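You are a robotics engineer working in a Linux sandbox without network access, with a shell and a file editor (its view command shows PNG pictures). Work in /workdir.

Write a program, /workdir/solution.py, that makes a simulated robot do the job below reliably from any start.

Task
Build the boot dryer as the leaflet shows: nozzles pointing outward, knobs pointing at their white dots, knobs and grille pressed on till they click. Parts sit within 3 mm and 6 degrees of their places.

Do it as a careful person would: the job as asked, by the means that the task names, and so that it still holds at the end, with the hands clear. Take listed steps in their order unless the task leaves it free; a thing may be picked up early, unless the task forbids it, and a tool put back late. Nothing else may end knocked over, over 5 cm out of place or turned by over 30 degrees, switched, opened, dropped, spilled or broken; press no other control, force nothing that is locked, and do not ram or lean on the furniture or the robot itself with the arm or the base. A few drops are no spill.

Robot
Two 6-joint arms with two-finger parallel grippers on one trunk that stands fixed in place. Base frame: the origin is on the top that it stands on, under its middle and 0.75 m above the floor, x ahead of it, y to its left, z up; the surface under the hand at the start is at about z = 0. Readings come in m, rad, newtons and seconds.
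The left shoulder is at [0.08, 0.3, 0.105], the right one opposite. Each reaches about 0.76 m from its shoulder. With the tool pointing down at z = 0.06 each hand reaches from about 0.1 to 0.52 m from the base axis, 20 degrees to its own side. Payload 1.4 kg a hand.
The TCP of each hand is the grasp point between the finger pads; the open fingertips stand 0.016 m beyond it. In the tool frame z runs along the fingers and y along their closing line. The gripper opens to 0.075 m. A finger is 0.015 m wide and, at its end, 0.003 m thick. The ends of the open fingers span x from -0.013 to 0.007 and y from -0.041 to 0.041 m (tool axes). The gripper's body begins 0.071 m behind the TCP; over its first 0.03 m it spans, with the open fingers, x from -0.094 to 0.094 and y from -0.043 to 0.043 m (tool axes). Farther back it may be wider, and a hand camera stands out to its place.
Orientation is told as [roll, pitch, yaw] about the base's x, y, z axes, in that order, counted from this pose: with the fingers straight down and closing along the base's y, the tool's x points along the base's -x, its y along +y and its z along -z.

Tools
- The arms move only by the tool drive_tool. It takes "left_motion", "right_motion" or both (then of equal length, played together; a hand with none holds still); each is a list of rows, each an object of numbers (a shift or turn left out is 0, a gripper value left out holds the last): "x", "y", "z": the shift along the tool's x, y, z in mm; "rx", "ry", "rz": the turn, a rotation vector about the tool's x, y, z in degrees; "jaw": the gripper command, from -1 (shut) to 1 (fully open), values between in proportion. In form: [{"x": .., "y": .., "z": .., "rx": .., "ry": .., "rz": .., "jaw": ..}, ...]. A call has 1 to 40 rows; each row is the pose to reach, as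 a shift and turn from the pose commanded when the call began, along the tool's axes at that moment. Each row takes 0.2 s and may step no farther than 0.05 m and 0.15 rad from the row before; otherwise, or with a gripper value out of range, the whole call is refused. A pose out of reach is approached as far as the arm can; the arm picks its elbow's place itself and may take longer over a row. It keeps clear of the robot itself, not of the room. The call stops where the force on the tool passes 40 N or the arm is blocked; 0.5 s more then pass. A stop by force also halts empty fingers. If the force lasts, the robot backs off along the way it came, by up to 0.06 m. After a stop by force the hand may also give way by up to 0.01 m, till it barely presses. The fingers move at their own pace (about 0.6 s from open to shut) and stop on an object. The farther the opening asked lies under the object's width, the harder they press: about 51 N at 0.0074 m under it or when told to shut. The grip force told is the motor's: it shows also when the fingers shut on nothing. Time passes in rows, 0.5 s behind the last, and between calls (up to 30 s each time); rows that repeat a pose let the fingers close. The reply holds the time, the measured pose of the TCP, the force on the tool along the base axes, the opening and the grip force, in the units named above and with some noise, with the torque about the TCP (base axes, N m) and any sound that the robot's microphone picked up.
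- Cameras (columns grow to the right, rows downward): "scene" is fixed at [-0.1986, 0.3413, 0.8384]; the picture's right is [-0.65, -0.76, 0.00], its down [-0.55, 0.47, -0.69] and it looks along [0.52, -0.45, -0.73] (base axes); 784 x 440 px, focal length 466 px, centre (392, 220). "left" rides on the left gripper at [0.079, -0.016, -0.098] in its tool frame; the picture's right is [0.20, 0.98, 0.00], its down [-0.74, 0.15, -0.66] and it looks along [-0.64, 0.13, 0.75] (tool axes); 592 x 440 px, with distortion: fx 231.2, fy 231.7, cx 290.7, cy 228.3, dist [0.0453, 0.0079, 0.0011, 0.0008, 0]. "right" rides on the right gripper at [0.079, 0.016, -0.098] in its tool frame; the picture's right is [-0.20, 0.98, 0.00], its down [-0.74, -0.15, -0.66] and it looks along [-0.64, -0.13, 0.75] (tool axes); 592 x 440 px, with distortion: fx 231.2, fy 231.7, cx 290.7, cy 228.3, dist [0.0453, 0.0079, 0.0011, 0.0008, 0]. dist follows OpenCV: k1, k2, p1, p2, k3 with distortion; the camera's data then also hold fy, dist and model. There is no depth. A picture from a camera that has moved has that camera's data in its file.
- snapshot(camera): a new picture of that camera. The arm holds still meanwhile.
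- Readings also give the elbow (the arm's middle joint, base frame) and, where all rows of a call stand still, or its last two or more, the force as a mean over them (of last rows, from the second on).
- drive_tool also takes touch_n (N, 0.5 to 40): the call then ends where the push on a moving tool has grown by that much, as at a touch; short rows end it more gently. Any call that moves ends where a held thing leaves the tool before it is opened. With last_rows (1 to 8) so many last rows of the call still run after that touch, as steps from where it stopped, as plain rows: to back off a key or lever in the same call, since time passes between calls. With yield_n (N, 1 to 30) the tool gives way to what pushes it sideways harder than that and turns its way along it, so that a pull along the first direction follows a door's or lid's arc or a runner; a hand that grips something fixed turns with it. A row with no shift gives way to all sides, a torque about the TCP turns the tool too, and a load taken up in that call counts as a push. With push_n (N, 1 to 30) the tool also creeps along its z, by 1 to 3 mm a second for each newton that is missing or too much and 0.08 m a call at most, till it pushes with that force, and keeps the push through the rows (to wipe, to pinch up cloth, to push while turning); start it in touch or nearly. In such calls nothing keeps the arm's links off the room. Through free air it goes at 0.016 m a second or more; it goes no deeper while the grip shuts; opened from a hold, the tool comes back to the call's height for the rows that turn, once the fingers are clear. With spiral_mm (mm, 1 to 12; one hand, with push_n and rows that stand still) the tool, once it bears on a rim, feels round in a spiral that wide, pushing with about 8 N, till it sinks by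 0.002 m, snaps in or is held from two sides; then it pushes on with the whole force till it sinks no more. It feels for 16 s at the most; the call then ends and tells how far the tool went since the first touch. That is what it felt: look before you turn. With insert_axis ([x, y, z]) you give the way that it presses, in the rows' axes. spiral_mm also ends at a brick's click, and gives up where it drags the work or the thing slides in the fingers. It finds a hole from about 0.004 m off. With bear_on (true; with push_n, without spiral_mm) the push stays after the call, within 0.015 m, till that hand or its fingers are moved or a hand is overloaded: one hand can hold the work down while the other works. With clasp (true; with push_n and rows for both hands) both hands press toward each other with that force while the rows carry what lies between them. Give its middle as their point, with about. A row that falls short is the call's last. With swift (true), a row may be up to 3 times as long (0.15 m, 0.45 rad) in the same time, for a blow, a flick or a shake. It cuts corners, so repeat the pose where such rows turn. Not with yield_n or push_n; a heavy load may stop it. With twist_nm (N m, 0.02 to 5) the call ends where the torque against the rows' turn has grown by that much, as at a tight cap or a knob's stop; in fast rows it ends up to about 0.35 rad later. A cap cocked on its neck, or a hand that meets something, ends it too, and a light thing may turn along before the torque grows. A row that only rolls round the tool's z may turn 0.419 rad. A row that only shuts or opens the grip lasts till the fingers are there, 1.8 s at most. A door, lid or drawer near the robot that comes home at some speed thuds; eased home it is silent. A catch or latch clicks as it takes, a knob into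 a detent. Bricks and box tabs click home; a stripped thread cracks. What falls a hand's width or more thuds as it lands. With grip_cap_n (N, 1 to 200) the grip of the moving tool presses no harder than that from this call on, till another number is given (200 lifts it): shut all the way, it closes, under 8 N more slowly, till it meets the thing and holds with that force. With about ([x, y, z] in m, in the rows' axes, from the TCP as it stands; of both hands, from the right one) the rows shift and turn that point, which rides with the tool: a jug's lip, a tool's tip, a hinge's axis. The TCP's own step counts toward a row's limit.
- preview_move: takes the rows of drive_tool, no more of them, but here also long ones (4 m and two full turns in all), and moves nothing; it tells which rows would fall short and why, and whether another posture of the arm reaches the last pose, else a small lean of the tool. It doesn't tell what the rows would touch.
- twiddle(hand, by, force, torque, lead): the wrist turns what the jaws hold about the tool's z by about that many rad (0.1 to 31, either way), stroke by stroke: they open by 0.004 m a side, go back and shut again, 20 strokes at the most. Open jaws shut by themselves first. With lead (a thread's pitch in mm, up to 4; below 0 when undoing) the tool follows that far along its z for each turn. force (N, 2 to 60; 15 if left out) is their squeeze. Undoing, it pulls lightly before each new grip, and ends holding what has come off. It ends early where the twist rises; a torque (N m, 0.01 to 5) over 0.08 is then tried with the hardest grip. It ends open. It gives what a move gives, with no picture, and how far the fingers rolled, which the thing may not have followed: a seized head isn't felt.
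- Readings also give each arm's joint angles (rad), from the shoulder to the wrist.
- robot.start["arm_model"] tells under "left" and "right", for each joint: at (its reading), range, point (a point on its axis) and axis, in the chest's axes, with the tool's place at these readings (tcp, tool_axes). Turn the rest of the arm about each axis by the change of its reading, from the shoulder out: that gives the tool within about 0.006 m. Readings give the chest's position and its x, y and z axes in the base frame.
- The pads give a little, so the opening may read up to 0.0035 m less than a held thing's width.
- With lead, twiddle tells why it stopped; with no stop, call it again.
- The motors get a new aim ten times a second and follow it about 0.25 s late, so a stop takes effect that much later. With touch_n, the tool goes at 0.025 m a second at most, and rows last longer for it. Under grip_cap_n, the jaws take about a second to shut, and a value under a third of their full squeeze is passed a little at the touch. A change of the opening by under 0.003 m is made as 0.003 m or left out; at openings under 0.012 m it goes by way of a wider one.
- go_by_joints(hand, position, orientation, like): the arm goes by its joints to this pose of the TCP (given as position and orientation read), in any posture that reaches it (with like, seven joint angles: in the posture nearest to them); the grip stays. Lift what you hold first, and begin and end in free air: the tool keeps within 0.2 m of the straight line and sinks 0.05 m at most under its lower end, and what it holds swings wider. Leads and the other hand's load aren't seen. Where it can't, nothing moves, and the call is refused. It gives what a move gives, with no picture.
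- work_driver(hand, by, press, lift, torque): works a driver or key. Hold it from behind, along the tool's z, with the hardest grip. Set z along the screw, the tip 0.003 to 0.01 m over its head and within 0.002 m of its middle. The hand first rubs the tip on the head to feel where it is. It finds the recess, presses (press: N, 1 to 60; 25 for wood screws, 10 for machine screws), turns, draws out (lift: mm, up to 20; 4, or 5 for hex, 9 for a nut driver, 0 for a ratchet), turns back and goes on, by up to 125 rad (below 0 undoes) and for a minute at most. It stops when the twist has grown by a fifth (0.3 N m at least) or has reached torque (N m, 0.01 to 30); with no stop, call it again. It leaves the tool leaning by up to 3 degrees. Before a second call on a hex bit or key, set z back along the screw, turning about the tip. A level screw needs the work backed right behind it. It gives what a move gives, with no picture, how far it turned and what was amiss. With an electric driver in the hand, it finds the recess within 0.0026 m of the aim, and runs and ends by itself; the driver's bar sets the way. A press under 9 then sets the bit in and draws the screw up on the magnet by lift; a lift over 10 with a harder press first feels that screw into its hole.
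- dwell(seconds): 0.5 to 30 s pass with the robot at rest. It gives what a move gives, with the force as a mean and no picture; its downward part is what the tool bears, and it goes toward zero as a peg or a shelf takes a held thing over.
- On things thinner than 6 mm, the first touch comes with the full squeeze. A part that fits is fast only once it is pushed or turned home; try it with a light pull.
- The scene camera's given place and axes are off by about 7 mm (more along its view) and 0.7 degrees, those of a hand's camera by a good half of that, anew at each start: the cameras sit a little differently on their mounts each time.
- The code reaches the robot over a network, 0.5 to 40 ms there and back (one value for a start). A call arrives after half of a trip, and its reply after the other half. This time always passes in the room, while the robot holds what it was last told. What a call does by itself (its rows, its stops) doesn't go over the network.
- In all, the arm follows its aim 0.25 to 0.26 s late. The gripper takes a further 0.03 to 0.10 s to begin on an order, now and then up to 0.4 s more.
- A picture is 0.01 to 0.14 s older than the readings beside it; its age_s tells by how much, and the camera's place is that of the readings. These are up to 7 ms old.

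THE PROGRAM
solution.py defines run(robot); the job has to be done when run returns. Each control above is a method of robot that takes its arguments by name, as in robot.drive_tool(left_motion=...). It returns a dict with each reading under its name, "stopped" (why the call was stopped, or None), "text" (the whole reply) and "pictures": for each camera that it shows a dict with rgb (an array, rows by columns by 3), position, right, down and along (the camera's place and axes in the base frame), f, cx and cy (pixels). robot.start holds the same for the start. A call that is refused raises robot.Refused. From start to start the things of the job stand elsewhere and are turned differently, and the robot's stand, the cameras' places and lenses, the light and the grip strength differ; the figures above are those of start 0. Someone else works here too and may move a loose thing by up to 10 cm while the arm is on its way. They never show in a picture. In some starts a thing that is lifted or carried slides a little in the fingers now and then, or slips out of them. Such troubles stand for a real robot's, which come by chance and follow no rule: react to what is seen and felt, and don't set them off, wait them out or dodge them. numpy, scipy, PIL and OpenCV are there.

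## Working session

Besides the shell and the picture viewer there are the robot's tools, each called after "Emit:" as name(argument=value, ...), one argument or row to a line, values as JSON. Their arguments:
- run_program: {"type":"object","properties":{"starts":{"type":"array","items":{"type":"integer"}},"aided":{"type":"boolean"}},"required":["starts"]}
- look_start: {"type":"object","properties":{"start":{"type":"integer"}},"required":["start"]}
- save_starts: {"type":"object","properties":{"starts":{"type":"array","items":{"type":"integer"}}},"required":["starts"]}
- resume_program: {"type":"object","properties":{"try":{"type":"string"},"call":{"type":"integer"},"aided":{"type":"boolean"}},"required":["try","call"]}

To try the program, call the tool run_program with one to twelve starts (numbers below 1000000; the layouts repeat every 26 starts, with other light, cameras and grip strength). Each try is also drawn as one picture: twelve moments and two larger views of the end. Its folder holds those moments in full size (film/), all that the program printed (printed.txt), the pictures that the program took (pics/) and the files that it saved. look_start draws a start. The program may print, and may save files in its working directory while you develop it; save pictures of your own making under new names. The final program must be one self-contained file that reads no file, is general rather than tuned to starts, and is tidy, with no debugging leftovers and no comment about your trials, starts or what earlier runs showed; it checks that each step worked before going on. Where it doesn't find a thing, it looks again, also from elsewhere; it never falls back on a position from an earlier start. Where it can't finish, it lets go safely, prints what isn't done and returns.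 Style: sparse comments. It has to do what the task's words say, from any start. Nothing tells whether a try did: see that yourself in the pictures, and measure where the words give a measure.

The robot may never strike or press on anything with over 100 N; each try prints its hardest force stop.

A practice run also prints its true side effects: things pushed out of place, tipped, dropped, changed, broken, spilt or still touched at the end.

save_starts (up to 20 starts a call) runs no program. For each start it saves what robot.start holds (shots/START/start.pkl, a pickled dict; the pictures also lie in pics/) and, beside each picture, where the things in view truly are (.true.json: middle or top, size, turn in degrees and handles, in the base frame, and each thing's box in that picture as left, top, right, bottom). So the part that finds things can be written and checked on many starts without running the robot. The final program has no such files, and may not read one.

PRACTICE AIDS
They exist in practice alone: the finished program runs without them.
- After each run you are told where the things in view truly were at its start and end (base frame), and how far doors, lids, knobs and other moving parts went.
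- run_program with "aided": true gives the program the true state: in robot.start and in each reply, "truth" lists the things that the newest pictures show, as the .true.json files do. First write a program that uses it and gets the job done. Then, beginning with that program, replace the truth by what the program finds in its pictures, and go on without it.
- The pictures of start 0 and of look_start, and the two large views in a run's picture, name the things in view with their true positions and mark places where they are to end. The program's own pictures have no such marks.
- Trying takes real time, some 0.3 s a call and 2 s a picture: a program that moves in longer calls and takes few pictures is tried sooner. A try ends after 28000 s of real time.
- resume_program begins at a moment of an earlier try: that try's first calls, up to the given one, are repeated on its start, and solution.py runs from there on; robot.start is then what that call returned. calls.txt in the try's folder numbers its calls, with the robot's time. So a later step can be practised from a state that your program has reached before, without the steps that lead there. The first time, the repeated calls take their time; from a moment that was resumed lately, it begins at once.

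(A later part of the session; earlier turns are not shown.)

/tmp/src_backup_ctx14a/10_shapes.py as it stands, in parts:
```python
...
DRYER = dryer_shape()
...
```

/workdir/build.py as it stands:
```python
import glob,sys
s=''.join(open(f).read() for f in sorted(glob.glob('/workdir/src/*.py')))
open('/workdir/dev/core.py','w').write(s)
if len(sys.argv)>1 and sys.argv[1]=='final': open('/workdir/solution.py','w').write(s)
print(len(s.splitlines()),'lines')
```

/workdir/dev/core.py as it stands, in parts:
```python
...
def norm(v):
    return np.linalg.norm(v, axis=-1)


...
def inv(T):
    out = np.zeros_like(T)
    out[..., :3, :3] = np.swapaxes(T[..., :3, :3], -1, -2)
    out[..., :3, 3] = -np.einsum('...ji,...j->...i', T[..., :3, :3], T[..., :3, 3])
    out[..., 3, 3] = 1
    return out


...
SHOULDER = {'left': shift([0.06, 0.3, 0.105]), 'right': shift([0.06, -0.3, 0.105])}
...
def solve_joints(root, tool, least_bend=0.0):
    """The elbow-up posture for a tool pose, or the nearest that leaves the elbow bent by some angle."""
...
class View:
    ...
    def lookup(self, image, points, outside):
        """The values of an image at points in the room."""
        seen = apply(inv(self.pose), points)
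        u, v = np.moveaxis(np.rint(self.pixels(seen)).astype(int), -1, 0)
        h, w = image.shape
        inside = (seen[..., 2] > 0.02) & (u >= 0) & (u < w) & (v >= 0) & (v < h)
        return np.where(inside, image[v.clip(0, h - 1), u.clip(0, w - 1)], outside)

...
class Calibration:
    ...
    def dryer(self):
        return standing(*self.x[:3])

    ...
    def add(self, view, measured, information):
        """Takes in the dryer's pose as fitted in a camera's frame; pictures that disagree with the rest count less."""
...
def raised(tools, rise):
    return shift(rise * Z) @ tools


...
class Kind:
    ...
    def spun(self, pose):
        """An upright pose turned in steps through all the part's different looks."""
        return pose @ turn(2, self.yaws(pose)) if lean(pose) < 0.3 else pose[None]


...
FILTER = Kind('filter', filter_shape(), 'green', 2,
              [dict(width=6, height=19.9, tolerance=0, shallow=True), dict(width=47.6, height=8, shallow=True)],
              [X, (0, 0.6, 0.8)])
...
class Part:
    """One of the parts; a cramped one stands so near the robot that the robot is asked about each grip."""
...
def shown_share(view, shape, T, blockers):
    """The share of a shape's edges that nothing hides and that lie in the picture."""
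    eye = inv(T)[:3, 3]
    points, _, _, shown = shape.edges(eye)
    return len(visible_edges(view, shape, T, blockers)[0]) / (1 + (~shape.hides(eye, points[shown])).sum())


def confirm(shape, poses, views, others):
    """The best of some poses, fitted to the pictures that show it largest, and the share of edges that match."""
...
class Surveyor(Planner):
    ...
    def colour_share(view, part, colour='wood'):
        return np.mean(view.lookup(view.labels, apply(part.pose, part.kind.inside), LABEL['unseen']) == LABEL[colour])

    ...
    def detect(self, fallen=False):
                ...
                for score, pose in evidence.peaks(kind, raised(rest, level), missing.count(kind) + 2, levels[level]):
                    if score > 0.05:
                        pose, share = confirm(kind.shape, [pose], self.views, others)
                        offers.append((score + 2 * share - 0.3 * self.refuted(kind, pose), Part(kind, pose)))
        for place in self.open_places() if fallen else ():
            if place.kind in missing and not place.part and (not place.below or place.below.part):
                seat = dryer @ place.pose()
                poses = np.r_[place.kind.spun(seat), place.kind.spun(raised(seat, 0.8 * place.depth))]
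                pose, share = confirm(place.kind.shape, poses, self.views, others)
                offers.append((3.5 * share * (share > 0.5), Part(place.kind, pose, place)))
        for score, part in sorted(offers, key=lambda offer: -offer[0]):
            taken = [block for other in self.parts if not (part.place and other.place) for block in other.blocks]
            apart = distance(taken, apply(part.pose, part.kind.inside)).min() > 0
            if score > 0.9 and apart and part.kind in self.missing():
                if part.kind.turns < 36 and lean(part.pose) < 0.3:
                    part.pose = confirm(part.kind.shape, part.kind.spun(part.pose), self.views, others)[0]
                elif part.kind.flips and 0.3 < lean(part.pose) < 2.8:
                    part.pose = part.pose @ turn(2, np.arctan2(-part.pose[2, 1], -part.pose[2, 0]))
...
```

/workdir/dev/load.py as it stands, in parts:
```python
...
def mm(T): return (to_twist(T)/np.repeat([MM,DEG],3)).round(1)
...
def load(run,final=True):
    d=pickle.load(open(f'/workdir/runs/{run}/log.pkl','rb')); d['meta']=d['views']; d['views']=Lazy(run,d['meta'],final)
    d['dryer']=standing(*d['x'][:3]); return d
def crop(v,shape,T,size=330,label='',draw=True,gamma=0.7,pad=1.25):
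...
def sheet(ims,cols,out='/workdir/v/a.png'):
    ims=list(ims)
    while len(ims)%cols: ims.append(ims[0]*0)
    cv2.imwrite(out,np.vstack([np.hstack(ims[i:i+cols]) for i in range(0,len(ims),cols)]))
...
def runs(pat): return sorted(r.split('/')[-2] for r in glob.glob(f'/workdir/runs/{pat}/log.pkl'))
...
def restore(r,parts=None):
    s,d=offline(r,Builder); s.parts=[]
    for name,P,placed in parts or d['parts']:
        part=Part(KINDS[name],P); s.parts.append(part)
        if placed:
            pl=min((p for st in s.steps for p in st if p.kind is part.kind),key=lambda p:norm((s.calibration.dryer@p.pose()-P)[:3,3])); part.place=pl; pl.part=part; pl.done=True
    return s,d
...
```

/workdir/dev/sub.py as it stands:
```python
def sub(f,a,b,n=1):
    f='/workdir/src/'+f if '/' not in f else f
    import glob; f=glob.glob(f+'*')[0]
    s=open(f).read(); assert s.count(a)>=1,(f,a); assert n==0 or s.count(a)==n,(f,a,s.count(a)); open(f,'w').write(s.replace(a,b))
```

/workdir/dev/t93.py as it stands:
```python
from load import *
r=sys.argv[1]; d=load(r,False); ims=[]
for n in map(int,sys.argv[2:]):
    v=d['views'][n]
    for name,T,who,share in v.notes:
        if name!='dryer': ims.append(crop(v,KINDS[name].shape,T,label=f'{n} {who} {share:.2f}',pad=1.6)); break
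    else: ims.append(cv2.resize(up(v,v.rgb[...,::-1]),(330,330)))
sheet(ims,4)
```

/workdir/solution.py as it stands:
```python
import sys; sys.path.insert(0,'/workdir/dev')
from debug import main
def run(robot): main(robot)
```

View /workdir/runs/044_start254/film.png

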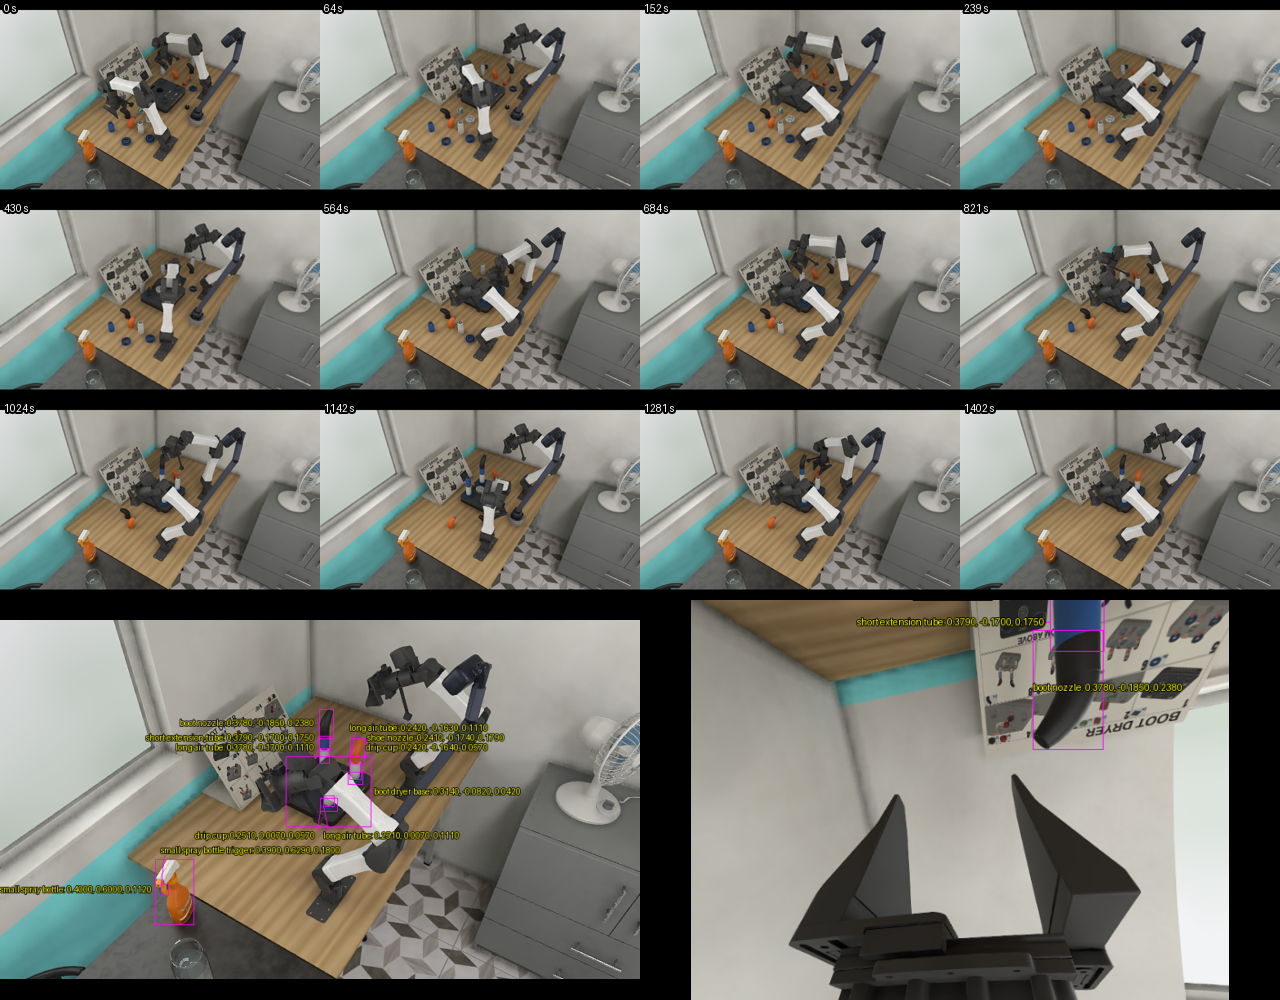

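```bash
cd /workdir/dev; cat load.py; grep -n "def filter_shape" -A14 ../src/10_shapes.py; grep -n "def dryer_shape" -A40 ../src/10_shapes.py; cat > t105.py <<'EOF'
from load import *
r='044_start250'; d=load(r); ims=[]
for first in (40,45,83,102):
    st=[x for x in d['states'] if x['views'] and x['views'][0]==first][0]
    s,_=restore(r,st['parts']); s.views=[d['views'][n] for n in st['views']]
    place=s.steps[0][1]; dryer=s.calibration.dryer; seat=dryer@place.pose()
    others=[(DRYER,dryer)]+[(p.kind.shape,p.pose) for p in s.parts]
    poses=np.r_[place.kind.spun(seat), place.kind.spun(raised(seat, 0.8 * place.depth))]
    pose,share=confirm(FILTER.shape,poses,s.views,others); print(first,mm(inv(seat)@pose),share)
    for v in s.views:
        bl=[(o,inv(v.pose)@t) for o,t in others]
        print('   ',v.lookup(v.free,seat[None,:3,3],0)[0],round(shown_share(v,FILTER.shape,inv(v.pose)@seat,bl),2), norm((v.pose-seat)[:3,3]).round(2))
        ims.append(crop(v,FILTER.shape,inv(v.pose)@seat,size=220,label=f'{first}',pad=2))
sheet(ims,6)
EOF
python3 t105.py
```

```text
import sys; sys.path.insert(0,'/workdir/dev')
from core import *
import pickle,glob,json
np.set_printoptions(precision=1,suppress=True,linewidth=170)
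def mm(T): return (to_twist(T)/np.repeat([MM,DEG],3)).round(1)
KINDS={k.name:k for k in (CEDAR,FILTER,GRILLE,HEAT_KNOB,TIMER_KNOB,CUP,TUBE,EXTENSION,BOOT,SHOE)}
def mk(e,final=True):
    if 'rgb' not in e:
        im=cv2.imread(e['file'],-1); e=dict(e,rgb=im[...,:3].copy(),free=np.packbits(im[...,3]>0))
    R=e['read']; v=View(e['camera'],dict(rgb=e['rgb'],f=e['focal'][0],fy=e['focal'][1],cx=e['centre'][0]+.5,cy=e['centre'][1]+.5,dist=e['dist'],position=R[:3,3],right=R[:3,0],down=R[:3,1],along=R[:3,2]))
    v.pose=e['final' if final else 'pose']; v.free=np.unpackbits(e['free']).reshape(v.free.shape); v.q=e['q']; v.way=e['way']; v.gap=e['gap']; v.mount=e['mount']; v.used=e['used']; v.notes=e.get('notes',[])
    return v
class Lazy:
    def __init__(s,run,meta,final): s.run,s.meta,s.final=run,meta,final
    def __len__(s): return len(s.meta)
    def __getitem__(s,i):
        v=mk(dict(s.meta[i],file=f'/workdir/runs/{s.run}/v/{i}.png'),s.final); v.n=i; return v
def load(run,final=True):
    d=pickle.load(open(f'/workdir/runs/{run}/log.pkl','rb')); d['meta']=d['views']; d['views']=Lazy(run,d['meta'],final)
    d['dryer']=standing(*d['x'][:3]); return d
def crop(v,shape,T,size=330,label='',draw=True,gamma=0.7,pad=1.25):
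    uv=v.pixels(apply(T,shape.corners)); c=(uv.min(0)+uv.max(0))/2; w=max((uv.max(0)-uv.min(0)).max()*pad,40); s=size/w
    if v.camera!='scene': s=-s
    M=np.array([[s,0,size/2-s*c[0]],[0,s,size/2-s*c[1]]])
    im=cv2.warpAffine((255*(v.rgb[...,::-1]/255.)**gamma).astype('u1'),M,(size,size),flags=cv2.INTER_CUBIC)
    if draw:
        e=Edges(v,shape,T,2)
        for p,o,wt in zip(e.uv,e.offset,e.weight):
            q=M@np.r_[p,1]; cv2.circle(im,(int(q[0]*4),int(q[1]*4)),5,(0,255,0) if abs(o)<0.8 and wt>0.3 else (0,0,255),-1,cv2.LINE_AA,2)
    cv2.putText(im,label,(3,14),0,0.45,(0,255,255),1); return im
def sheet(ims,cols,out='/workdir/v/a.png'):
    ims=list(ims)
    while len(ims)%cols: ims.append(ims[0]*0)
    cv2.imwrite(out,np.vstack([np.hstack(ims[i:i+cols]) for i in range(0,len(ims),cols)]))
PAL=np.array([(120,170,200),(0,0,0),(255,255,255),(255,0,0),(0,200,0),(0,140,255),(40,60,130),(0,0,255),(255,0,255),(128,128,128)],'u1')
def up(v,im): return im[::-1,::-1].copy() if v.camera!='scene' else cv2.resize(im,(592,440))
NAMES={'boot nozzle':BOOT,'shoe nozzle':SHOE,'long air tube':TUBE,'short extension tube':EXTENSION,'drip cup':CUP,'cedar scent block':CEDAR,'dryer air filter':FILTER,'dryer intake grille':GRILLE}
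def truth(start):
    out=[]; D=None
    for f in glob.glob(f'/workdir/shots/{start%26}/pics/*true.json'):
        for t in json.load(open(f))['things']:
            x,y=t['centre'][:2]
            if t['name']=='boot dryer base': D=standing(x,y,(t['yaw']+90)*DEG)
            elif t['name'] in NAMES:
                k=NAMES[t['name']]; T=standing(x,y,t['yaw']*DEG)@shift([{SHOE:-0.0105,BOOT:-0.014}.get(k,0),0,0])
                if not any(norm(T[:2,3]-o[1][:2,3])<0.01 for o in out): out.append((k,T))
    return D,out
def runs(pat): return sorted(r.split('/')[-2] for r in glob.glob(f'/workdir/runs/{pat}/log.pkl'))
def startof(r): return int(r.split('start')[1])
def calib(d):
    c=Calibration(); c.x=d['x']; c.cov=d['cov']; return c
def offline(r,cls=None):
    d=load(r); st=pickle.load(open(f'/workdir/shots/{startof(r)%26}/start.pkl','rb'))
    s=(cls or Surveyor)(SimpleNamespace(start=st)); s.calibration.x=d['x']; s.calibration.cov=d['cov']; s.leaflet=d['leaflet']; s.bounds=d['bounds']; s.room=d['room']; s.room.pop('unknown',0)
    s.views=[v for v in d['views'] if v.used]
    for a in s.arms.values(): a.q=PARKED.copy()
    return s,d
def restore(r,parts=None):
    s,d=offline(r,Builder); s.parts=[]
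    for name,P,placed in parts or d['parts']:
        part=Part(KINDS[name],P); s.parts.append(part)
        if placed:
            pl=min((p for st in s.steps for p in st if p.kind is part.kind),key=lambda p:norm((s.calibration.dryer@p.pose()-P)[:3,3])); part.place=pl; pl.part=part; pl.done=True
    return s,d
def todo(s): return next(filter(None,([p for p in st if not p.done] for st in s.steps)),None)
def tell(s,m): return m and f"{m.part.kind.name} {m.hand} {'reseat' if m.part.place else 'place' if m.place else 'relay'} to {(m.target[:2,3]*1000).round()} tilt {np.sign(-m.grip[2,0])*(180-lean(m.grip)/DEG):.0f} hold {m.part.kind.holds.index(m.hold)} score {m.score*1000:.0f} keep {s.keep_off*1000:.0f}"
214:def filter_shape():
215-    s = Shape()
216-    s.can(23.9, 12.4, 0.5, 2.8, 3, 48)
217-    s.ring(20.8, 12.2, 40, 1)
218-    s.box(16, 3, 12.2, 28, 1, 0.1, 1, 6)
219-    return s.finish()
220-
221-
222-def cedar_shape():
223-    s = Shape()
224-    s.box(20, 6.85, 0, 45, 2.7, 1, 0.1, 15)
225-    return s.finish()
226-
227-
228-def knob_shape(r, r1, end):
142:def dryer_shape():
143-    s = Shape()
144-    hx, hy, corner = 120, 135, 22.3
145-    for z, inset, side in ((DECK - 0.4, 0.4, -1), (DECK - 1.05, 0.2, 1), (4.1, 0, 1)):
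146-        for k, u in enumerate(np.split(circle(24), 4)):
147-            centre = [(hx - corner) * (1, -1, -1, 1)[k], (hy - corner) * (1, 1, -1, -1)[k], z]
148-            s.line(u * (corner - inset) + centre, np.cross(Z, u), u, 0, side * u)
149-        for k in (1, -1):
150-            x, y = k * (hx - inset), k * (hy - inset)
151-            s.segment((x, corner - hy, z), (x, hy - corner, z), k * X, 30, 0, side * k * X)
152-            s.segment((corner - hx, y, z), (hx - corner, y, z), k * Y, 26, 0, side * k * Y)
153-    rim = circle(16) * corner + np.sign(circle(16)) * [hx - corner, hy - corner, 0]
154-    s.solid(np.r_[rim + 4.1 * Z, rim + (DECK - 0.4) * Z])
155-    s.blocks.append(slab(np.array([-hx, -hy, 0]) * MM, np.array([hx, hy, DECK]) * MM, corner * MM))
156-    s.blocks.append(post(WELL_X * MM * X, np.array([WELL_X, 0, 56]) * MM, 27 * MM))
157-    spigot, vent, bar = 15.3, 11.65, 1.2
158-    for x, y in SPIGOTS:
159-        s.rod(spigot, DECK, SPIGOT_TOP - 1.5, 8, (x, y))
160-        s.ring(spigot, DECK, 24, side=1, at=(x, y))
161-        s.ring(vent, SPIGOT_TOP, 24, 1, at=(x, y))
162-        for a, b in itertools.product((X, -X), (Y, -Y)):
163-            for out, along in ((a, b), (b, a)):
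164-                start = np.array([x, y, SPIGOT_TOP]) + bar * out
165-                s.segment(start + 3 * along, start + 10 * along, out, 2, -1, Z)
166-    well, wall, lip = 24.25, 26.9, 55.85
167-    s.ring(well, lip, 48, 1, at=(WELL_X, 0))
168-    s.ring(wall, DECK, 40, side=1, at=(WELL_X, 0))
169-    for k in (1, -1):
170-        x, y = SLOT_X + k * 7.45, k * 20.8
171-        s.segment((x, -18, DECK), (x, 18, DECK), k * X, 10, 1, Z)
172-        s.segment((SLOT_X - 5, y, DECK), (SLOT_X + 5, y, DECK), k * Y, 4, 1, Z)
173-    dot, shaft = 3.04, 2.6
174-    for x in (HEAT_X, TIMER_X):
175-        s.ring(dot, DECK, 16, -1, at=(x, 23))
176-        s.ring(shaft, 57, 8, -1, at=(x, 0))
177-    return s.finish()
178-
179-
180-def tube_shape(height, r, step):
181-    s = Shape()
182-    shoulder, spigot, vent = height - 19.85, 15.45, 11.55
40 [0. 0. 0. 0. 0. 0.] 0
    1 0.19 0.35
    1 0.17 0.31
    1 0.2 0.4
45 [0. 0. 0. 0. 0. 0.] 0
    1 0.18 0.35
    0 0.0 0.34
    1 0.2 0.35
83 [0. 0. 0. 0. 0. 0.] 0
    1 0.11 0.34
    0 0.0 0.23
    1 0.21 0.35
102 [0. 0. 0. 0. 0. 0.] 0
    1 0.18 0.35
    0 0.0 0.33
    0 0.0 0.3
```

View /workdir/v/a.png

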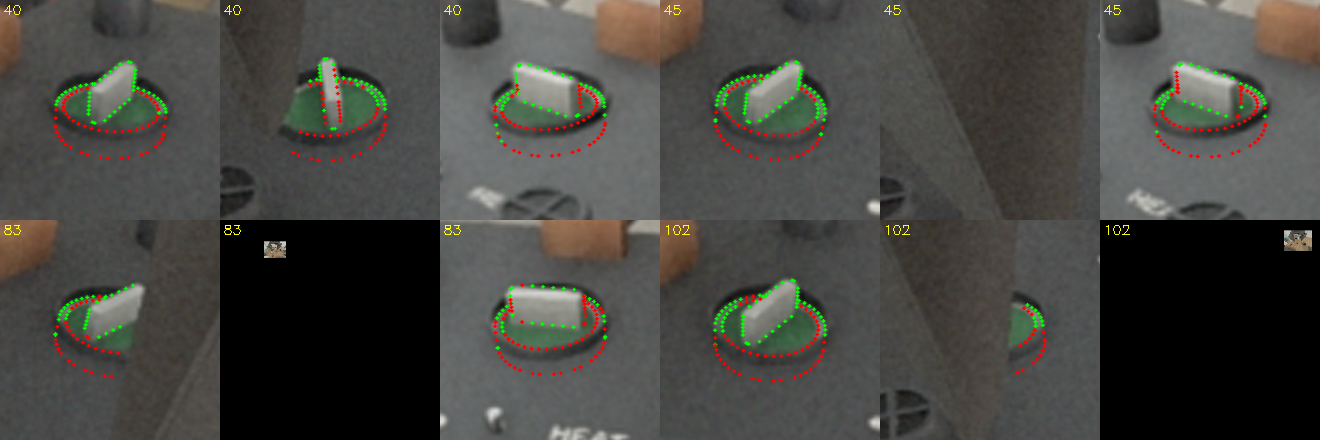

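```bash
cd /workdir/dev; python3 - <<'EOF'
from sub import sub
sub('70',"def confirm(shape, poses, views, others):","def confirm(shape, poses, views, others, in_sight=0.35):")
sub('70',"inv(view.pose) @ poses[0], blockers) > 0.35:","inv(view.pose) @ poses[0], blockers) > in_sight:")
EOF
cd ..; python3 build.py; cd dev; cat > t106.py <<'EOF'
from load import *
import sys,time
h=int(sys.argv[1]); t0=time.time()
rs=[r for r in runs('04[34]_*')+runs('038_*')+runs('04[012]_*')][h::2]
for r in rs:
    d=load(r); seen=set()
    for st in d['states']:
        if not st['views'] or st['views'][0] in seen or len(st['views'])>3 or len(seen)>1: continue
        seen.add(st['views'][0])
        s,_=restore(r,st['parts']); s.views=[d['views'][n] for n in st['views']]; dryer=s.calibration.dryer; out=[]
        places=[p for x in s.steps for p in x]
        for place in places[:6]:
            if any(o.below is place and o.part for o in places) or (place.below and not place.below.part): continue
            seat=dryer@place.pose(); others=[(DRYER,dryer)]+[(p.kind.shape,p.pose) for p in s.parts if p is not place.part]
            poses=np.r_[place.kind.spun(seat), place.kind.spun(raised(seat, 0.8 * place.depth))]
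            sh=[shown_share(v,place.kind.shape,inv(v.pose)@seat,[(o,inv(v.pose)@t) for o,t in others]) for v in s.views]
            pose,share=confirm(place.kind.shape,poses,s.views,others,0.12)
            col=max(s.colour_share(v,Part(place.kind,pose),place.kind.colour) for v in s.views)
            out.append(f"{place.kind.name[:4]}{'+' if place.part else '-'} {share:.2f} v{max(sh):.2f} c{col:.2f} d{norm((pose-seat)[:2,3])*1000:.0f}")
        print(r[-8:],st['views'][0],' | '.join(out),flush=True)
    if time.time()-t0>100: break
EOF
export OMP_NUM_THREADS=1; time (python3 t106.py 0 > /tmp/o0.txt 2>&1 & python3 t106.py 1 > /tmp/o1.txt 2>&1; wait); cat /tmp/o0.txt /tmp/o1.txt
```

```text
2487 lines
start237 43 ceda+ 0.61 v0.38 c0.67 d0 | filt+ 0.61 v0.18 c0.25 d1 | gril- 0.12 v0.87 c0.17 d8 | heat- 0.17 v0.73 c0.00 d2 | time- 0.22 v0.73 c0.83 d2 | drip- 0.09 v0.53 c0.00 d6
start239 99 ceda+ 0.80 v0.51 c0.85 d1 | gril+ 0.94 v0.64 c0.72 d0 | heat+ 0.00 v0.11 c0.17 d0 | time+ 0.00 v0.00 c0.00 d0
start242 81 ceda+ 0.75 v0.46 c0.52 d1 | gril+ 0.00 v0.06 c0.22 d0 | heat+ 0.00 v0.00 c0.00 d0 | time+ 0.00 v0.00 c0.00 d0 | drip+ 0.64 v0.51 c0.67 d1
start242 177 ceda+ 0.78 v0.45 c0.52 d0 | gril+ 0.00 v0.02 c0.89 d0 | heat+ 0.75 v0.60 c0.89 d0 | time+ 0.00 v0.13 c0.11 d0
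start250 40 ceda+ 0.78 v0.51 c0.74 d0 | filt- 0.75 v0.20 c0.22 d1 | heat- 0.16 v0.74 c0.00 d1 | time- 0.25 v0.74 c0.83 d4 | drip- 0.10 v0.56 c0.00 d2
start250 45 ceda+ 0.73 v0.51 c0.67 d1 | filt- 0.60 v0.20 c0.28 d1 | heat- 0.17 v0.74 c0.00 d8 | time- 0.19 v0.74 c0.89 d4 | drip- 0.11 v0.53 c0.00 d2
start211 32 ceda- 0.10 v0.38 c0.00 d2 | filt- 0.00 v0.00 c0.00 d0 | heat- 0.31 v0.53 c0.00 d7 | time- 0.10 v0.74 c0.94 d2 | drip- 0.13 v0.33 c0.00 d0
start211 45 ceda+ 0.75 v0.51 c0.67 d1 | filt- 0.34 v0.19 c0.00 d4 | heat- 0.17 v0.73 c0.00 d3 | time- 0.18 v0.74 c0.94 d5 | drip- 0.02 v0.52 c0.00 d2
start238 103 ceda+ 0.50 v0.18 c0.15 d0 | gril+ 0.92 v0.45 c0.83 d0 | heat+ 0.00 v0.11 c0.06 d0 | time+ 0.70 v0.73 c0.61 d1 | drip+ 0.73 v0.14 c0.06 d1
start240 103 ceda+ 0.53 v0.18 c0.56 d2 | gril+ 0.94 v0.88 c0.78 d0 | heat+ 0.84 v0.74 c0.94 d5 | time+ 0.00 v0.00 c0.00 d0 | drip+ 0.82 v0.61 c0.50 d2
start245 36 ceda- 0.02 v0.25 c0.00 d0 | filt+ 0.00 v0.00 c0.00 d0 | gril- 0.00 v0.00 c0.00 d0 | heat- 0.00 v0.00 c0.00 d0 | time- 0.00 v0.00 c0.00 d0 | drip- 0.00 v0.00 c0.00 d0
start251 38 ceda+ 0.00 v0.00 c0.00 d0 | filt- 0.00 v0.04 c0.00 d0 | heat- 0.25 v0.48 c0.00 d5 | time- 0.00 v0.02 c0.11 d0 | drip- 0.05 v0.53 c0.00 d4
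start212 32 ceda- 0.01 v0.51 c0.00 d0 | filt- 0.00 v0.00 c0.00 d0 | heat- 0.00 v0.00 c0.00 d0 | time- 0.00 v0.00 c0.00 d0 | drip- 0.00 v0.19 c0.00 d0
start212 64 ceda- 0.00 v0.00 c0.00 d0 | filt- 0.00 v0.00 c0.00 d0 | heat- 0.00 v0.00 c0.00 d0 | time- 0.00 v0.00 c0.00 d0 | drip- 0.00 v0.00 c0.00 d0
start214 37 ceda+ 0.32 v0.14 c0.26 d1 | filt- 0.46 v0.21 c0.00 d5 | heat- 0.15 v0.74 c0.00 d3 | time- 0.23 v0.74 c1.00 d1 | drip- 0.09 v0.40 c0.00 d5
start214 44 ceda+ 0.00 v0.00 c0.00 d0 | filt- 0.00 v0.08 c0.00 d0 | heat- 0.17 v0.74 c0.00 d3 | time- 0.23 v0.74 c1.00 d2 | drip- 0.00 v0.25 c0.00 d0
start217 32 ceda- 0.06 v0.47 c0.00 d1 | filt- 0.40 v0.18 c0.00 d0 | heat- 0.00 v0.00 c0.00 d0 | time- 0.00 v0.00 c0.00 d0 | drip- 0.02 v0.61 c0.00 d3
start217 37 ceda- 0.02 v0.47 c0.00 d0 | filt- 0.00 v0.00 c0.00 d0 | heat- 0.26 v0.53 c0.00 d5 | time- 0.13 v0.73 c0.06 d0 | drip- 0.05 v0.32 c0.00 d1
start221 32 ceda- 0.11 v0.39 c0.00 d1 | filt- 0.42 v0.18 c0.00 d5 | heat- 0.00 v0.15 c0.00 d0 | time- 0.00 v0.00 c0.00 d0 | drip- 0.23 v0.31 c0.06 d4
start221 60 ceda- 0.00 v0.00 c0.00 d0 | filt- 0.00 v0.00 c0.00 d0 | heat- 0.00 v0.00 c0.00 d0 | time- 0.00 v0.00 c0.00 d0 | drip- 0.00 v0.00 c0.00 d0
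real	2m0.165s
user	2m56.010s
sys	0m5.649s
```

```bash
cd /workdir; grep -B14 -A12 "STOP" runs/044_start247/debug.txt | cut -c1-200; echo ======; grep -B8 -A2 "not get round\|ot get round" runs/044_start254/debug.txt runs/044_start246/debug.txt runs/044_start249/debug.txt -h | cut -c1-170; echo =====; grep -B22 -A22 "off shoe z6" runs/044_start251/debug.txt | cut -c1-170
```

```text
    sight 162 left False [-1.5 -1.8  0.6 -0.2  0.  -0.2] 0.79 30
    measure 162 inspect shoe nozzle [ 1.1 -2.   0.7  0.1  0.   0.5] 0.89 65
    inspect shoe nozzle [  0.7  -2.2   0.7   0.1   0.  -11.7] sound False
!! 1250:off shoe z1 a-12
1250s CARRY shoe nozzle left reseat from [ 207. -292.] to [-68. -85.] yaw -90 tilt 78 w 38 score 128 keep 17 wall 1497
    sight 164 left False [ 0.1 -0.5  0.5 -0.1 -0.  -0. ] 0.31 4
    measure 164 approach shoe nozzle [ 0.7  0.5 -0.1 -0.1 -0.1  0.2] 0.88 63
    sight 165 left False [ 0.2 -1.5  1.4 -0.1 -0.1 -0. ] 0.53 7
    measure 165 approach shoe nozzle [ 0.   0.2  1.1  0.  -0.1  0.1] 0.88 62
      settle True [-0.7 -1.1  1.1] [-0.1  0.2 -0.1]
      settle True [-0.3 -0.1 -2.5] [ 0.  -0.3  0. ]
    grasp gap -0.9 force 57.1
    held 166 True [-0.2 -0.1 -0.9 -0.2  0.5 -0.4] 0.39 41
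      press 5 [ 0.  -0.1 -0.2] z 141.5 F [-0.1, -0.3, 7.1] True
!! 1284:STOP  the arm was blocked; the commanded pose
      text ['stopped in row 36 (left hand): the arm was blocked; the commanded pose is now the measured one']
      press 15 [-0.6  1.6 -1.1] z 140.4 F [0.9, -1.7, 1.0] True
    home True miss [-0.1 -2.1 -1.6]
    sight 167 left False [-0.3 -0.9  0.6 -0.1  0.  -0. ] 0.72 19
    measure 167 inspect shoe nozzle [-0.8 -0.8  0.7 -0.  -0.  -0.5] 0.89 63
    inspect shoe nozzle [-0.8 -0.8  0.7 -0.  -0.  -0.5] sound True
1292s CARRY shoe nozzle right place from [457.  60.] to [-68.  85.] yaw 90 tilt 24 w 38 score 83 keep 17 wall 1617
    measure 169 approach shoe nozzle [ 1.1  0.4 -2.2  0.1 -0.   0.8] 0.88 82
    measure 170 approach shoe nozzle [-0.8 -0.5 -0.5  0.1 -0.  -0.2] 0.86 82
      settle True [-0.1 -0.4  0.5] [0.1 0.2 0. ]
      settle True [ 0.4 -0.2  0.4] [-0.1  0.  -0.2]
    grasp gap -0.9 force 56.7
======
!! 955:off boot z-1 a90
955s CARRY boot nozzle left reseat from [ 379. -170.] to [ 68. -85.] yaw -70 tilt 60 w 38 score 485 keep 17 wall 1108
    sight 139 left False [0. 0. 0. 0. 0. 0.] 0.0 0
    measure 139 approach boot nozzle [ 0.   0.3 -0.5  0.   0.  -0.2] 0.82 63
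    sight 140 left False [0. 0. 0. 0. 0. 0.] 0.0 0
    measure 140 approach boot nozzle [-0.3  0.1  0.4 -0.  -0.  -0.1] 0.85 61
      settle True [-0.2  1.1  2.9] [-0.   0.3  0.2]
      settle False [-0.2  1.6  4.8] [-0.1  0.3  0.4]
!! 986:F ot get round the boot nozzle@g
986s CARRY boot nozzle right reseat from [ 378. -169.] to [ 68. -85.] yaw -60 tilt 60 w 38 score 419 keep 17 wall 1128
    sight 142 right False [-0.  0.  0.  0.  0.  0.] 0.0 0
--
    measure 151 inspect boot nozzle [ 2.3 -1.  -1.  -0.1  0.   0.3] 0.87 55
    inspect boot nozzle [ 2.3 -1.  -1.  -0.1  0.   0.3] sound True
1058s CARRY boot nozzle right place from [417. 222.] to [68. 85.] yaw 90 tilt 42 w 38 score 64 keep 17 wall 1282
    measure 153 approach boot nozzle [-2.4  1.   0.1 -0.   0.   0.5] 0.73 83
    measure 153 review shoe nozzle [ 0.4  1.7 -1.8  0.  -0.   0.6] 0.86 96
    measure 154 approach boot nozzle [ 0.3  0.6 -0.5  0.   0.   0. ] 0.74 81
      settle False [ 0.5 -0.  -4.2] [-0.1 -0.2  0. ]
      settle True [-0.4 -0.  -4.9] [-0.  -0.3  0.1]
!! 1097:F ot get round the boot nozzle@g
1097s CARRY boot nozzle left relay from [414. 221.] to [156. 147.] yaw 33 tilt -24 w 38 score 48 keep 17 wall 1312
    measure 156 approach boot nozzle [ 0.6  0.8 -0.4  0.   0.  -0.7] 0.8 49
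--
    sight 166 right False [-0.3 -0.6 -0.1 -0.1  0.  -0. ] 0.64 12
    measure 166 inspect boot nozzle [-0.5  1.4 -0.7 -0.  -0.  -0.4] 0.89 60
    inspect boot nozzle [-0.5  1.4 -0.7 -0.  -0.  -0.4] sound True
1194s CARRY shoe nozzle right place from [345. 280.] to [-68. -85.] yaw -90 tilt 48 w 38 score 77 keep 17 wall 1428
    measure 168 approach shoe nozzle [ 1.6  1.3 -1.2  0.  -0.1 -0.3] 0.86 108
    measure 169 approach shoe nozzle [-0.9  1.5 -0.9  0.   0.1 -0.1] 0.88 107
      settle True [ 0.6  0.9 -2. ] [-0.1 -0.2 -0.1]
      settle True [ 0.1 -0.  -5. ] [-0.  -0.5 -0. ]
!! 1222:F ot get round the shoe nozzle@g
1222s CARRY shoe nozzle right relay from [ 348. -331.] to [ 339. -317.] yaw -124 tilt -6 w 38 score 61 keep 17 wall 1470
    measure 171 approach shoe nozzle [-1.9  1.3  1.1  0.   0.  -0.1] 0.74 104
--
!! 881:off boot z-0 a40
881s CARRY boot nozzle left reseat from [ 359. -281.] to [ 68. -85.] yaw -90 tilt 84 w 38 score 304 keep 17 wall 1009
    sight 129 left False [0. 0. 0. 0. 0. 0.] 0.0 0
    measure 129 approach boot nozzle [-2.5 -2.  -0.3  0.1 -0.1 -0.1] 0.88 60
    sight 130 left False [0. 0. 0. 0. 0. 0.] 0.0 0
    measure 130 approach boot nozzle [-0.4 -1.8 -1.3  0.2 -0.  -0.2] 0.87 62
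      settle False [ -1.3  -4.3 -13.7] [-0.9 -1.5 -1.7]
      settle False [  2.6  -1.6 -20. ] [-0.1 -1.9 -2.2]
!! 912:F ot get round the boot nozzle@g
912s CARRY boot nozzle left reseat from [ 354. -281.] to [ 68. -85.] yaw -90 tilt 96 w 38 score 258 keep 17 wall 1032
    sight 132 left False [0. 0. 0. 0. 0. 0.] 0.0 0
--
131s detect: missing ['drip cup'] doubtful 518 views [1, 2, 3, 4, 5, 6, 7, 8, 9, 10, 11, 12, 13, 14, 15, 16, 17, 18, 19, 20, 21, 22, 23, 24, 25, 26, 27] [('air tube', [36
163s detect: missing ['drip cup'] doubtful 439 views [1, 2, 3, 4, 5, 6, 7, 8, 9, 10, 11, 12, 13, 14, 15, 16, 17, 18, 19, 20, 21, 22, 23, 24, 25, 26, 27, 28, 29, 30] []
193s detect: missing [] doubtful 64 views [1, 2, 3, 4, 5, 6, 7, 8, 9, 10, 11, 12, 13, 14, 15, 16, 17, 18, 19, 20, 21, 22, 23, 24, 25, 26, 27, 28, 29, 30, 31, 32, 33] [('d
193s CARRY cedar block right place from [ -14. -284.] to [97.  0.] yaw 90 tilt 6 w 14 score 80 keep 17 wall 226
    measure 35 approach cedar block [ 0.9 -1.4  0.3 -0.  -0.  -0.8] 0.44 53
    measure 36 approach cedar block [-0.   0.9 -0.1  0.   0.  -0.1] 0.39 64
      settle False [ 9.3 -3.8 -1.9] [-0.7 -1.7 -0. ]
      settle False [11.9 -4.7 -1.2] [-1.1 -2.3 -0.2]
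!! 224:F ot get round the cedar block@g
224s CARRY cedar block right relay from [ -15. -283.] to [  26. -153.] yaw -4 tilt -12 w 14 score 59 keep 17 wall 271
    measure 38 approach cedar block [-0.9 -1.2 -0.4 -0.   0.   0.1] 0.62 70
=====
    held 161 True [ 0.3  0.1  0.9 -0.  -0.1 -0. ] 0.83 62
    held 162 True [ 0.2 -0.   0.1  0.1  0.   0.2] 0.84 62
      settle True [ 0.2 -1.7  1. ] [-0.1  0.2 -0. ]
      press 4 [-0.6  0.6 -0.7] z 39.8 F [0.0, 0.4, 6.1] True
    measure 163 put_down shoe nozzle [ 1.5 -1.6  1.9  0.  -0.2  0.4] 0.72 104
1162s CARRY shoe nozzle left place from [417.  15.] to [-68.  85.] yaw 90 tilt 42 w 38 score 81 keep 17 wall 1464
    measure 165 approach shoe nozzle [ 1.3 -0.5 -0.4  0.  -0.1 -0.1] 0.78 108
    measure 166 approach shoe nozzle [-1.4 -0.4 -1.8  0.  -0.   0.3] 0.85 108
      settle True [-0.1  0.5 -0.4] [ 0.1 -0.  -0.3]
      settle True [-1.  -0.1 -1.2] [-0.2 -0.2 -0. ]
    grasp gap -0.8 force 52.6
    held 167 True [-0.7  0.2 -0.5 -0.   0.1  0.4] 0.6 57
    held 168 True [-0.9  0.2 -0.5  0.2  2.2  1.1] 0.67 47
    sight 168 left False [-0.2  0.5 -1.1  0.2  0.1  0. ] 0.84 65
    measure 168 goal air tube [-0.2  0.2 -0.6 -0.1  0.2  0. ] 0.79 86
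      settle True [ 0.3 -0.2  0.9] [0.1 0.  0.1]
    enter True miss [ 0.5 -2.  -6.8]
      press 5 [-0.   0.1 -0.2] z 138.9 F [-0.7, 2.2, 6.8] False
    home True miss [-0.5 -0.1 -0.1]
    sight 169 left False [ 2.1  0.1 -0.1  0.1 -0.2  0.2] 0.23 73
    measure 169 inspect shoe nozzle [-2.5 -1.   6.1 -0.1  0.1  1.1] 0.79 76
    inspect shoe nozzle [-2.5 -1.   6.1 -0.1  0.1  1.1] sound False
!! 1208:off shoe z6 a1
1208s CARRY shoe nozzle right reseat from [ 208. -181.] to [-68.  85.] yaw 90 tilt 18 w 38 score 84 keep 17 wall 1540
    sight 171 right False [-0.   0.2  0.2  0.  -0.   0. ] 0.84 38
    measure 171 approach shoe nozzle [ 1.1  1.7 -5.6  0.1 -0.  -0.3] 0.83 70
    sight 172 right False [-0.6 -0.2  0.  -0.   0.  -0. ] 0.82 59
    measure 172 approach shoe nozzle [-0.5  0.3  0.2  0.1 -0.1 -0.1] 0.87 76
      settle True [-0.5  1.1 -1.7] [0.  0.  0.4]
      settle True [-0.1  0.6 -1.1] [ 0.1 -0.1  0.1]
    grasp gap -0.8 force 52.7
      press 5 [0.1 0.1 0.3] z 139.7 F [-1.2, 0.6, 8.2] True
    home True miss [-0.3 -0.  -0.9]
    sight 173 left False [-0.2 -0.5  0.1  0.1  0.  -0. ] 0.82 73
    measure 173 inspect shoe nozzle [-0.1  0.5  0.5 -0.1 -0.   0.1] 0.85 89
    inspect shoe nozzle [-0.1  0.5  0.5 -0.1 -0.   0.1] sound True
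    sight 174 left False [-1.5  0.6 -0.3  0.1  0.1 -0.2] 0.82 41
    measure 174 inspect boot nozzle [ 0.1  1.3  0.1  0.  -0.  -0.4] 0.73 63
    inspect boot nozzle [-0.9  1.  -0.6  0.  -0.  -0.9] sound True
    sight 175 right False [ 0.4  0.4 -0.1  0.  -0.1 -0. ] 0.77 26
    measure 175 inspect boot nozzle [-0.2  1.   0.8  0.  -0.  -0.2] 0.89 64
    inspect boot nozzle [-0.3 -1.1 -0.5  0.1 -0.  -1.1] sound True
    sight 176 right False [-1.7  1.3 -0.8  0.2  0.2  0.2] 0.76 51
    measure 176 inspect shoe nozzle [ 0.2  1.5 -1.4  0.  -0.   2.8] 0.81 70
    inspect shoe nozzle [ 0.1  2.  -0.9 -0.1 -0.   2.9] sound True
```

```bash
cd /workdir/dev; python3 - <<'EOF'
from sub import sub
sub('80',"""                pose, share = confirm(place.kind.shape, poses, self.views, others)
                offers.append((3.5 * share * (share > 0.5), Part(place.kind, pose, place)))""",
"""                pose, share = confirm(place.kind.shape, poses, self.views, others, in_sight=0.12)
                part = Part(place.kind, pose, place)
                if share > 0.5 and max(self.colour_share(view, part, place.kind.colour) for view in self.views) > 0.05:
                    offers.append((3.5 * share, part))""")
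EOF
cd ..; python3 build.py; cd dev; cat > t107.py <<'EOF'
from load import *
import sys
np.set_printoptions(precision=1,suppress=True,linewidth=200)
for r,a,b in (('044_start254',972,987),('044_start254',1075,1098),('044_start254',1208,1223),('044_start246',893,913)):
    d=load(r); print(r)
    for m in d['moves']:
        if a<=m['t']<=b:
            lead=solve_joints(SHOULDER[m['hand']],m['aim'])-m['q']
            print(f"  {m['t']:.1f} {m['hand'][0]} {m['who'][:8]:8s} n{m['n']:2d} q",(m['q']*1000).round().astype(int),'lead',(lead*1000).round().astype(int),'p',m['tool'][:3,3]*1000,'F',m['F'])
EOF
python3 t107.py; python3 t93.py 044_start246 129 130 131 132 133 134
```

```text
2489 lines
044_start254
  973.2 l command  n 3 q [-1183   674   790   895  -791  -697] lead [  4 -37  16 -22  14  13] p [ 359.7 -166.   213.1] F [0.0, -4.9, 1.3]
  974.2 l command  n 2 q [-1183   658   809   869  -785  -691] lead [  3 -27   3  -5  12   8] p [ 359.8 -167.3  217.4] F [1.0, -4.7, 1.4]
  975.1 l command  n 2 q [-1182   657   790   886  -784  -696] lead [  2 -26  -6   6 -12  -9] p [ 359.5 -166.2  222.8] F [0.2, 0.5, -0.8]
  976.6 l command  n 5 q [-1169   659   868   807  -778  -679] lead [  4 -27  15 -15  11   9] p [ 367.8 -168.   202.8] F [1.5, -4.9, 2.0]
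  977.6 l command  n 2 q [-1168   659   867   807  -777  -680] lead [  6 -33  20 -23   7   9] p [ 368.1 -168.2  203.1] F [0.3, -2.5, 0.5]
  978.5 l command  n 2 q [-1169   660   865   808  -777  -681] lead [  4 -33  26 -26   7   8] p [ 368.1 -168.2  203.3] F [1.4, -3.1, 1.2]
  979.4 l command  n 2 q [-1168   659   866   807  -777  -680] lead [  4 -33  26 -25   7   7] p [ 368.1 -168.2  203.2] F [1.0, -3.0, 1.5]
  980.3 l command  n 2 q [-1168   660   865   808  -777  -680] lead [  4 -33  26 -26   7   7] p [ 368.1 -168.2  203.4] F [-0.2, -2.6, 1.0]
  981.3 l command  n 2 q [-1169   661   863   810  -779  -683] lead [  4 -34  29 -28   9  10] p [ 368.1 -168.1  203.7] F [0.1, -2.6, 0.7]
  982.2 l command  n 2 q [-1169   657   882   795  -778  -681] lead [  4 -30  10 -13  11  10] p [ 368.2 -168.3  199.7] F [1.7, -4.3, 1.8]
  983.1 l command  n 2 q [-1168   654   871   799  -775  -679] lead [  3 -28 -10  11   9   5] p [ 368.3 -168.7  205.3] F [0.7, -0.7, -1.4]
  986.0 l command  n 8 q [-1216   702   561  1085  -804  -727] lead [ -6  26 -25  20 -15 -10] p [ 341.8 -161.2  257.2] F [-0.4, 3.9, -2.1]
044_start254
  1078.0 r command  n11 q [1013  959  780  714  215  270] lead [ -7  29   7 -11 -14  -7] p [395.9 208.1  64.6] F [-0.7, -0.2, 1.4]
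  1083.1 r command  n 5 q [1009 1003  777  676  209  271] lead [ -5  30 -33  -3 -10   3] p [401.1 212.3  44.4] F [-2.1, -2.7, 0.1]
  1084.0 r command  n 2 q [1006 1013  756  679  209  271] lead [ -6  27 -18  15  -7   3] p [403.8 214.1  45.5] F [-2.3, -3.4, -0.5]
  1084.9 r command  n 2 q [1007 1011  762  675  209  271] lead [ -4  29 -16  24  -8   3] p [403.6 213.8  45.1] F [-2.4, -3.0, -0.3]
  1085.8 r command  n 2 q [1006 1016  755  690  209  271] lead [ -3  24 -13  10  -7   3] p [402.7 212.3  43.2] F [-2.8, -5.3, -1.2]
  1088.0 r command  n 8 q [1004 1056  733  667  210  265] lead [ -4  21  -7 -21  -2  -8] p [407.7 216.5  29.8] F [-3.5, -5.0, -0.1]
  1088.9 r command  n 2 q [1004 1051  759  641  210  269] lead [ -7  33  -9  -2 -13   8] p [407.9 216.7  25.8] F [0.7, 0.1, 1.6]
  1089.8 r command  n 2 q [1002 1052  758  640  202  268] lead [ -6  32 -31  27  -8   8] p [408.2 217.2  26.1] F [-2.7, -2.5, 0.0]
  1090.8 r command  n 2 q [1002 1056  748  650  205  269] lead [ -4  28 -29  24  11   7] p [408.4 216.8  25.9] F [-4.2, -5.1, -1.5]
  1091.7 r command  n 2 q [1003 1058  739  659  209  268] lead [ -5  27 -20  16   9   7] p [408.7 216.5  27.6] F [-3.1, -4.2, -0.9]
  1092.6 r command  n 2 q [1003 1056  743  657  209  268] lead [ -4  29 -14  11   8   7] p [408.5 216.2  27.4] F [-1.5, -1.8, 0.5]
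  1093.5 r command  n 2 q [1002 1060  736  662  209  268] lead [ -3  25 -11   4   8   7] p [408.6 216.3  27. ] F [-3.7, -5.2, -0.9]
  1096.8 r command  n10 q [1016  957  765  753  213  276] lead [  6 -29 -22  22  13  12] p [394.4 203.1  66.7] F [1.0, 0.9, -1.6]
044_start254
  1209.0 r command  n 4 q [1101  932  943  456    2   33] lead [ -6  23 -23 -17  10   0] p [337.7 265.1  49.9] F [-3.1, -4.2, -0.3]
  1209.9 r command  n 2 q [1098  936  928  447    5   35] lead [ -5  27 -16 -15   9  -2] p [340.9 268.5  54.3] F [-1.5, -3.0, 0.4]
  1211.2 r command  n 3 q [1097  935  945  444    3   32] lead [-3 28 -1 16 10  1] p [340.2 265.8  48.8] F [0.2, -1.1, 0.2]
  1213.6 r command  n 9 q [1100  987  897  447    2   34] lead [  0  20  -8 -28   1   4] p [343.2 271.7  36. ] F [-2.7, -5.8, -0.9]
  1214.5 r command  n 2 q [1100  983  917  416    2   34] lead [ 0 32 -5 -4  1  3] p [344.  273.2  34.6] F [-1.4, 1.0, 1.5]
  1215.4 r command  n 2 q [1099  984  914  418    2   34] lead [  1  30 -25  22   1   4] p [344.1 273.5  34.8] F [-3.0, -4.8, -0.5]
  1216.3 r command  n 2 q [1100  984  911  424    1   34] lead [  0  31 -30  23   2   4] p [343.9 273.2  35.4] F [-2.3, -5.8, -0.2]
  1217.3 r command  n 2 q [1100  986  906  429    5   34] lead [  0  29 -25  19   7   4] p [344.2 273.   35.4] F [-3.9, -5.7, -1.0]
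  1218.2 r command  n 2 q [1099  987  904  430    2   33] lead [  1  28 -23   8  10   5] p [344.  273.2  35.5] F [-1.7, -4.7, -1.1]
  1219.1 r command  n 2 q [1101  985  909  425    3   34] lead [ -1  30 -28  13   7   4] p [344.1 273.1  35.3] F [-1.7, -4.2, -1.3]
  1222.2 r command  n 9 q [1099  861  976  499    0   32] lead [  1 -33  14  17   3   1] p [333.6 253.7  73.6] F [3.0, 5.2, 1.0]
044_start246
  894.9 l command  n 5 q [-1282   490  1506  -309  -670  -145] lead [  1  35 -36  25  39  21] p [ 318.5 -243.6  216.5] F [-2.4, 8.8, -2.1]
  896.8 l command  n 4 q [-1268   545  1417  -290  -653  -145] lead [  7  39 -24  21  46  26] p [ 329.  -256.5  220.5] F [-3.9, 11.6, -1.5]
  897.7 l command  n 2 q [-1262   553  1410  -293  -636  -142] lead [  6  41 -28  31  35  28] p [ 331.4 -258.6  219.5] F [-4.5, 12.1, -2.2]
  898.6 l command  n 2 q [-1262   554  1409  -293  -634  -142] lead [  4  40 -27  31  34  27] p [ 331.3 -259.   219.5] F [-4.1, 12.7, -1.8]
  899.6 l command  n 2 q [-1262   554  1409  -293  -634  -142] lead [  4  39 -26  31  34  27] p [ 331.4 -259.1  219.5] F [-4.1, 12.1, -1.5]
  902.0 l command  n 9 q [-1248   604  1323  -273  -613  -143] lead [  8  42 -21  32  27  27] p [ 340.9 -270.9  223.7] F [-5.7, 14.6, -3.4]
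  902.9 l command  n 2 q [-1245   606  1317  -268  -605  -142] lead [ 11  49 -26  33  25  31] p [ 342.  -271.5  224. ] F [-6.3, 14.8, -2.6]
  903.8 l command  n 2 q [-1245   609  1313  -265  -605  -142] lead [ 11  47 -22  30  25  32] p [ 342.2 -272.   224. ] F [-5.7, 15.4, -1.5]
  904.8 l command  n 2 q [-1246   609  1312  -265  -606  -142] lead [ 12  46 -22  30  26  32] p [ 342.3 -271.9  224. ] F [-6.2, 14.6, -1.7]
  905.7 l command  n 2 q [-1246   609  1313  -266  -605  -142] lead [ 11  46 -22  31  24  32] p [ 342.2 -272.1  224. ] F [-5.6, 16.3, -1.4]
  906.7 l command  n 2 q [-1245   608  1314  -267  -602  -142] lead [ 10  47 -23  32  22  31] p [ 341.9 -272.3  223.8] F [-7.2, 15.0, -2.8]
  907.6 l command  n 2 q [-1245   609  1312  -266  -603  -142] lead [ 11  46 -22  31  23  32] p [ 342.  -272.4  223.9] F [-6.3, 14.8, -2.7]
  908.6 l command  n 2 q [-1245   609  1312  -265  -603  -142] lead [ 11  46 -21  30  23  31] p [ 342.  -272.4  223.9] F [-5.5, 15.0, -2.2]
  911.7 l command  n 9 q [-1303   445  1572  -323  -696  -162] lead [-19 -28   5 -18  12  -1] p [ 309.4 -233.3  215.3] F [2.7, -2.0, 0.5]
```

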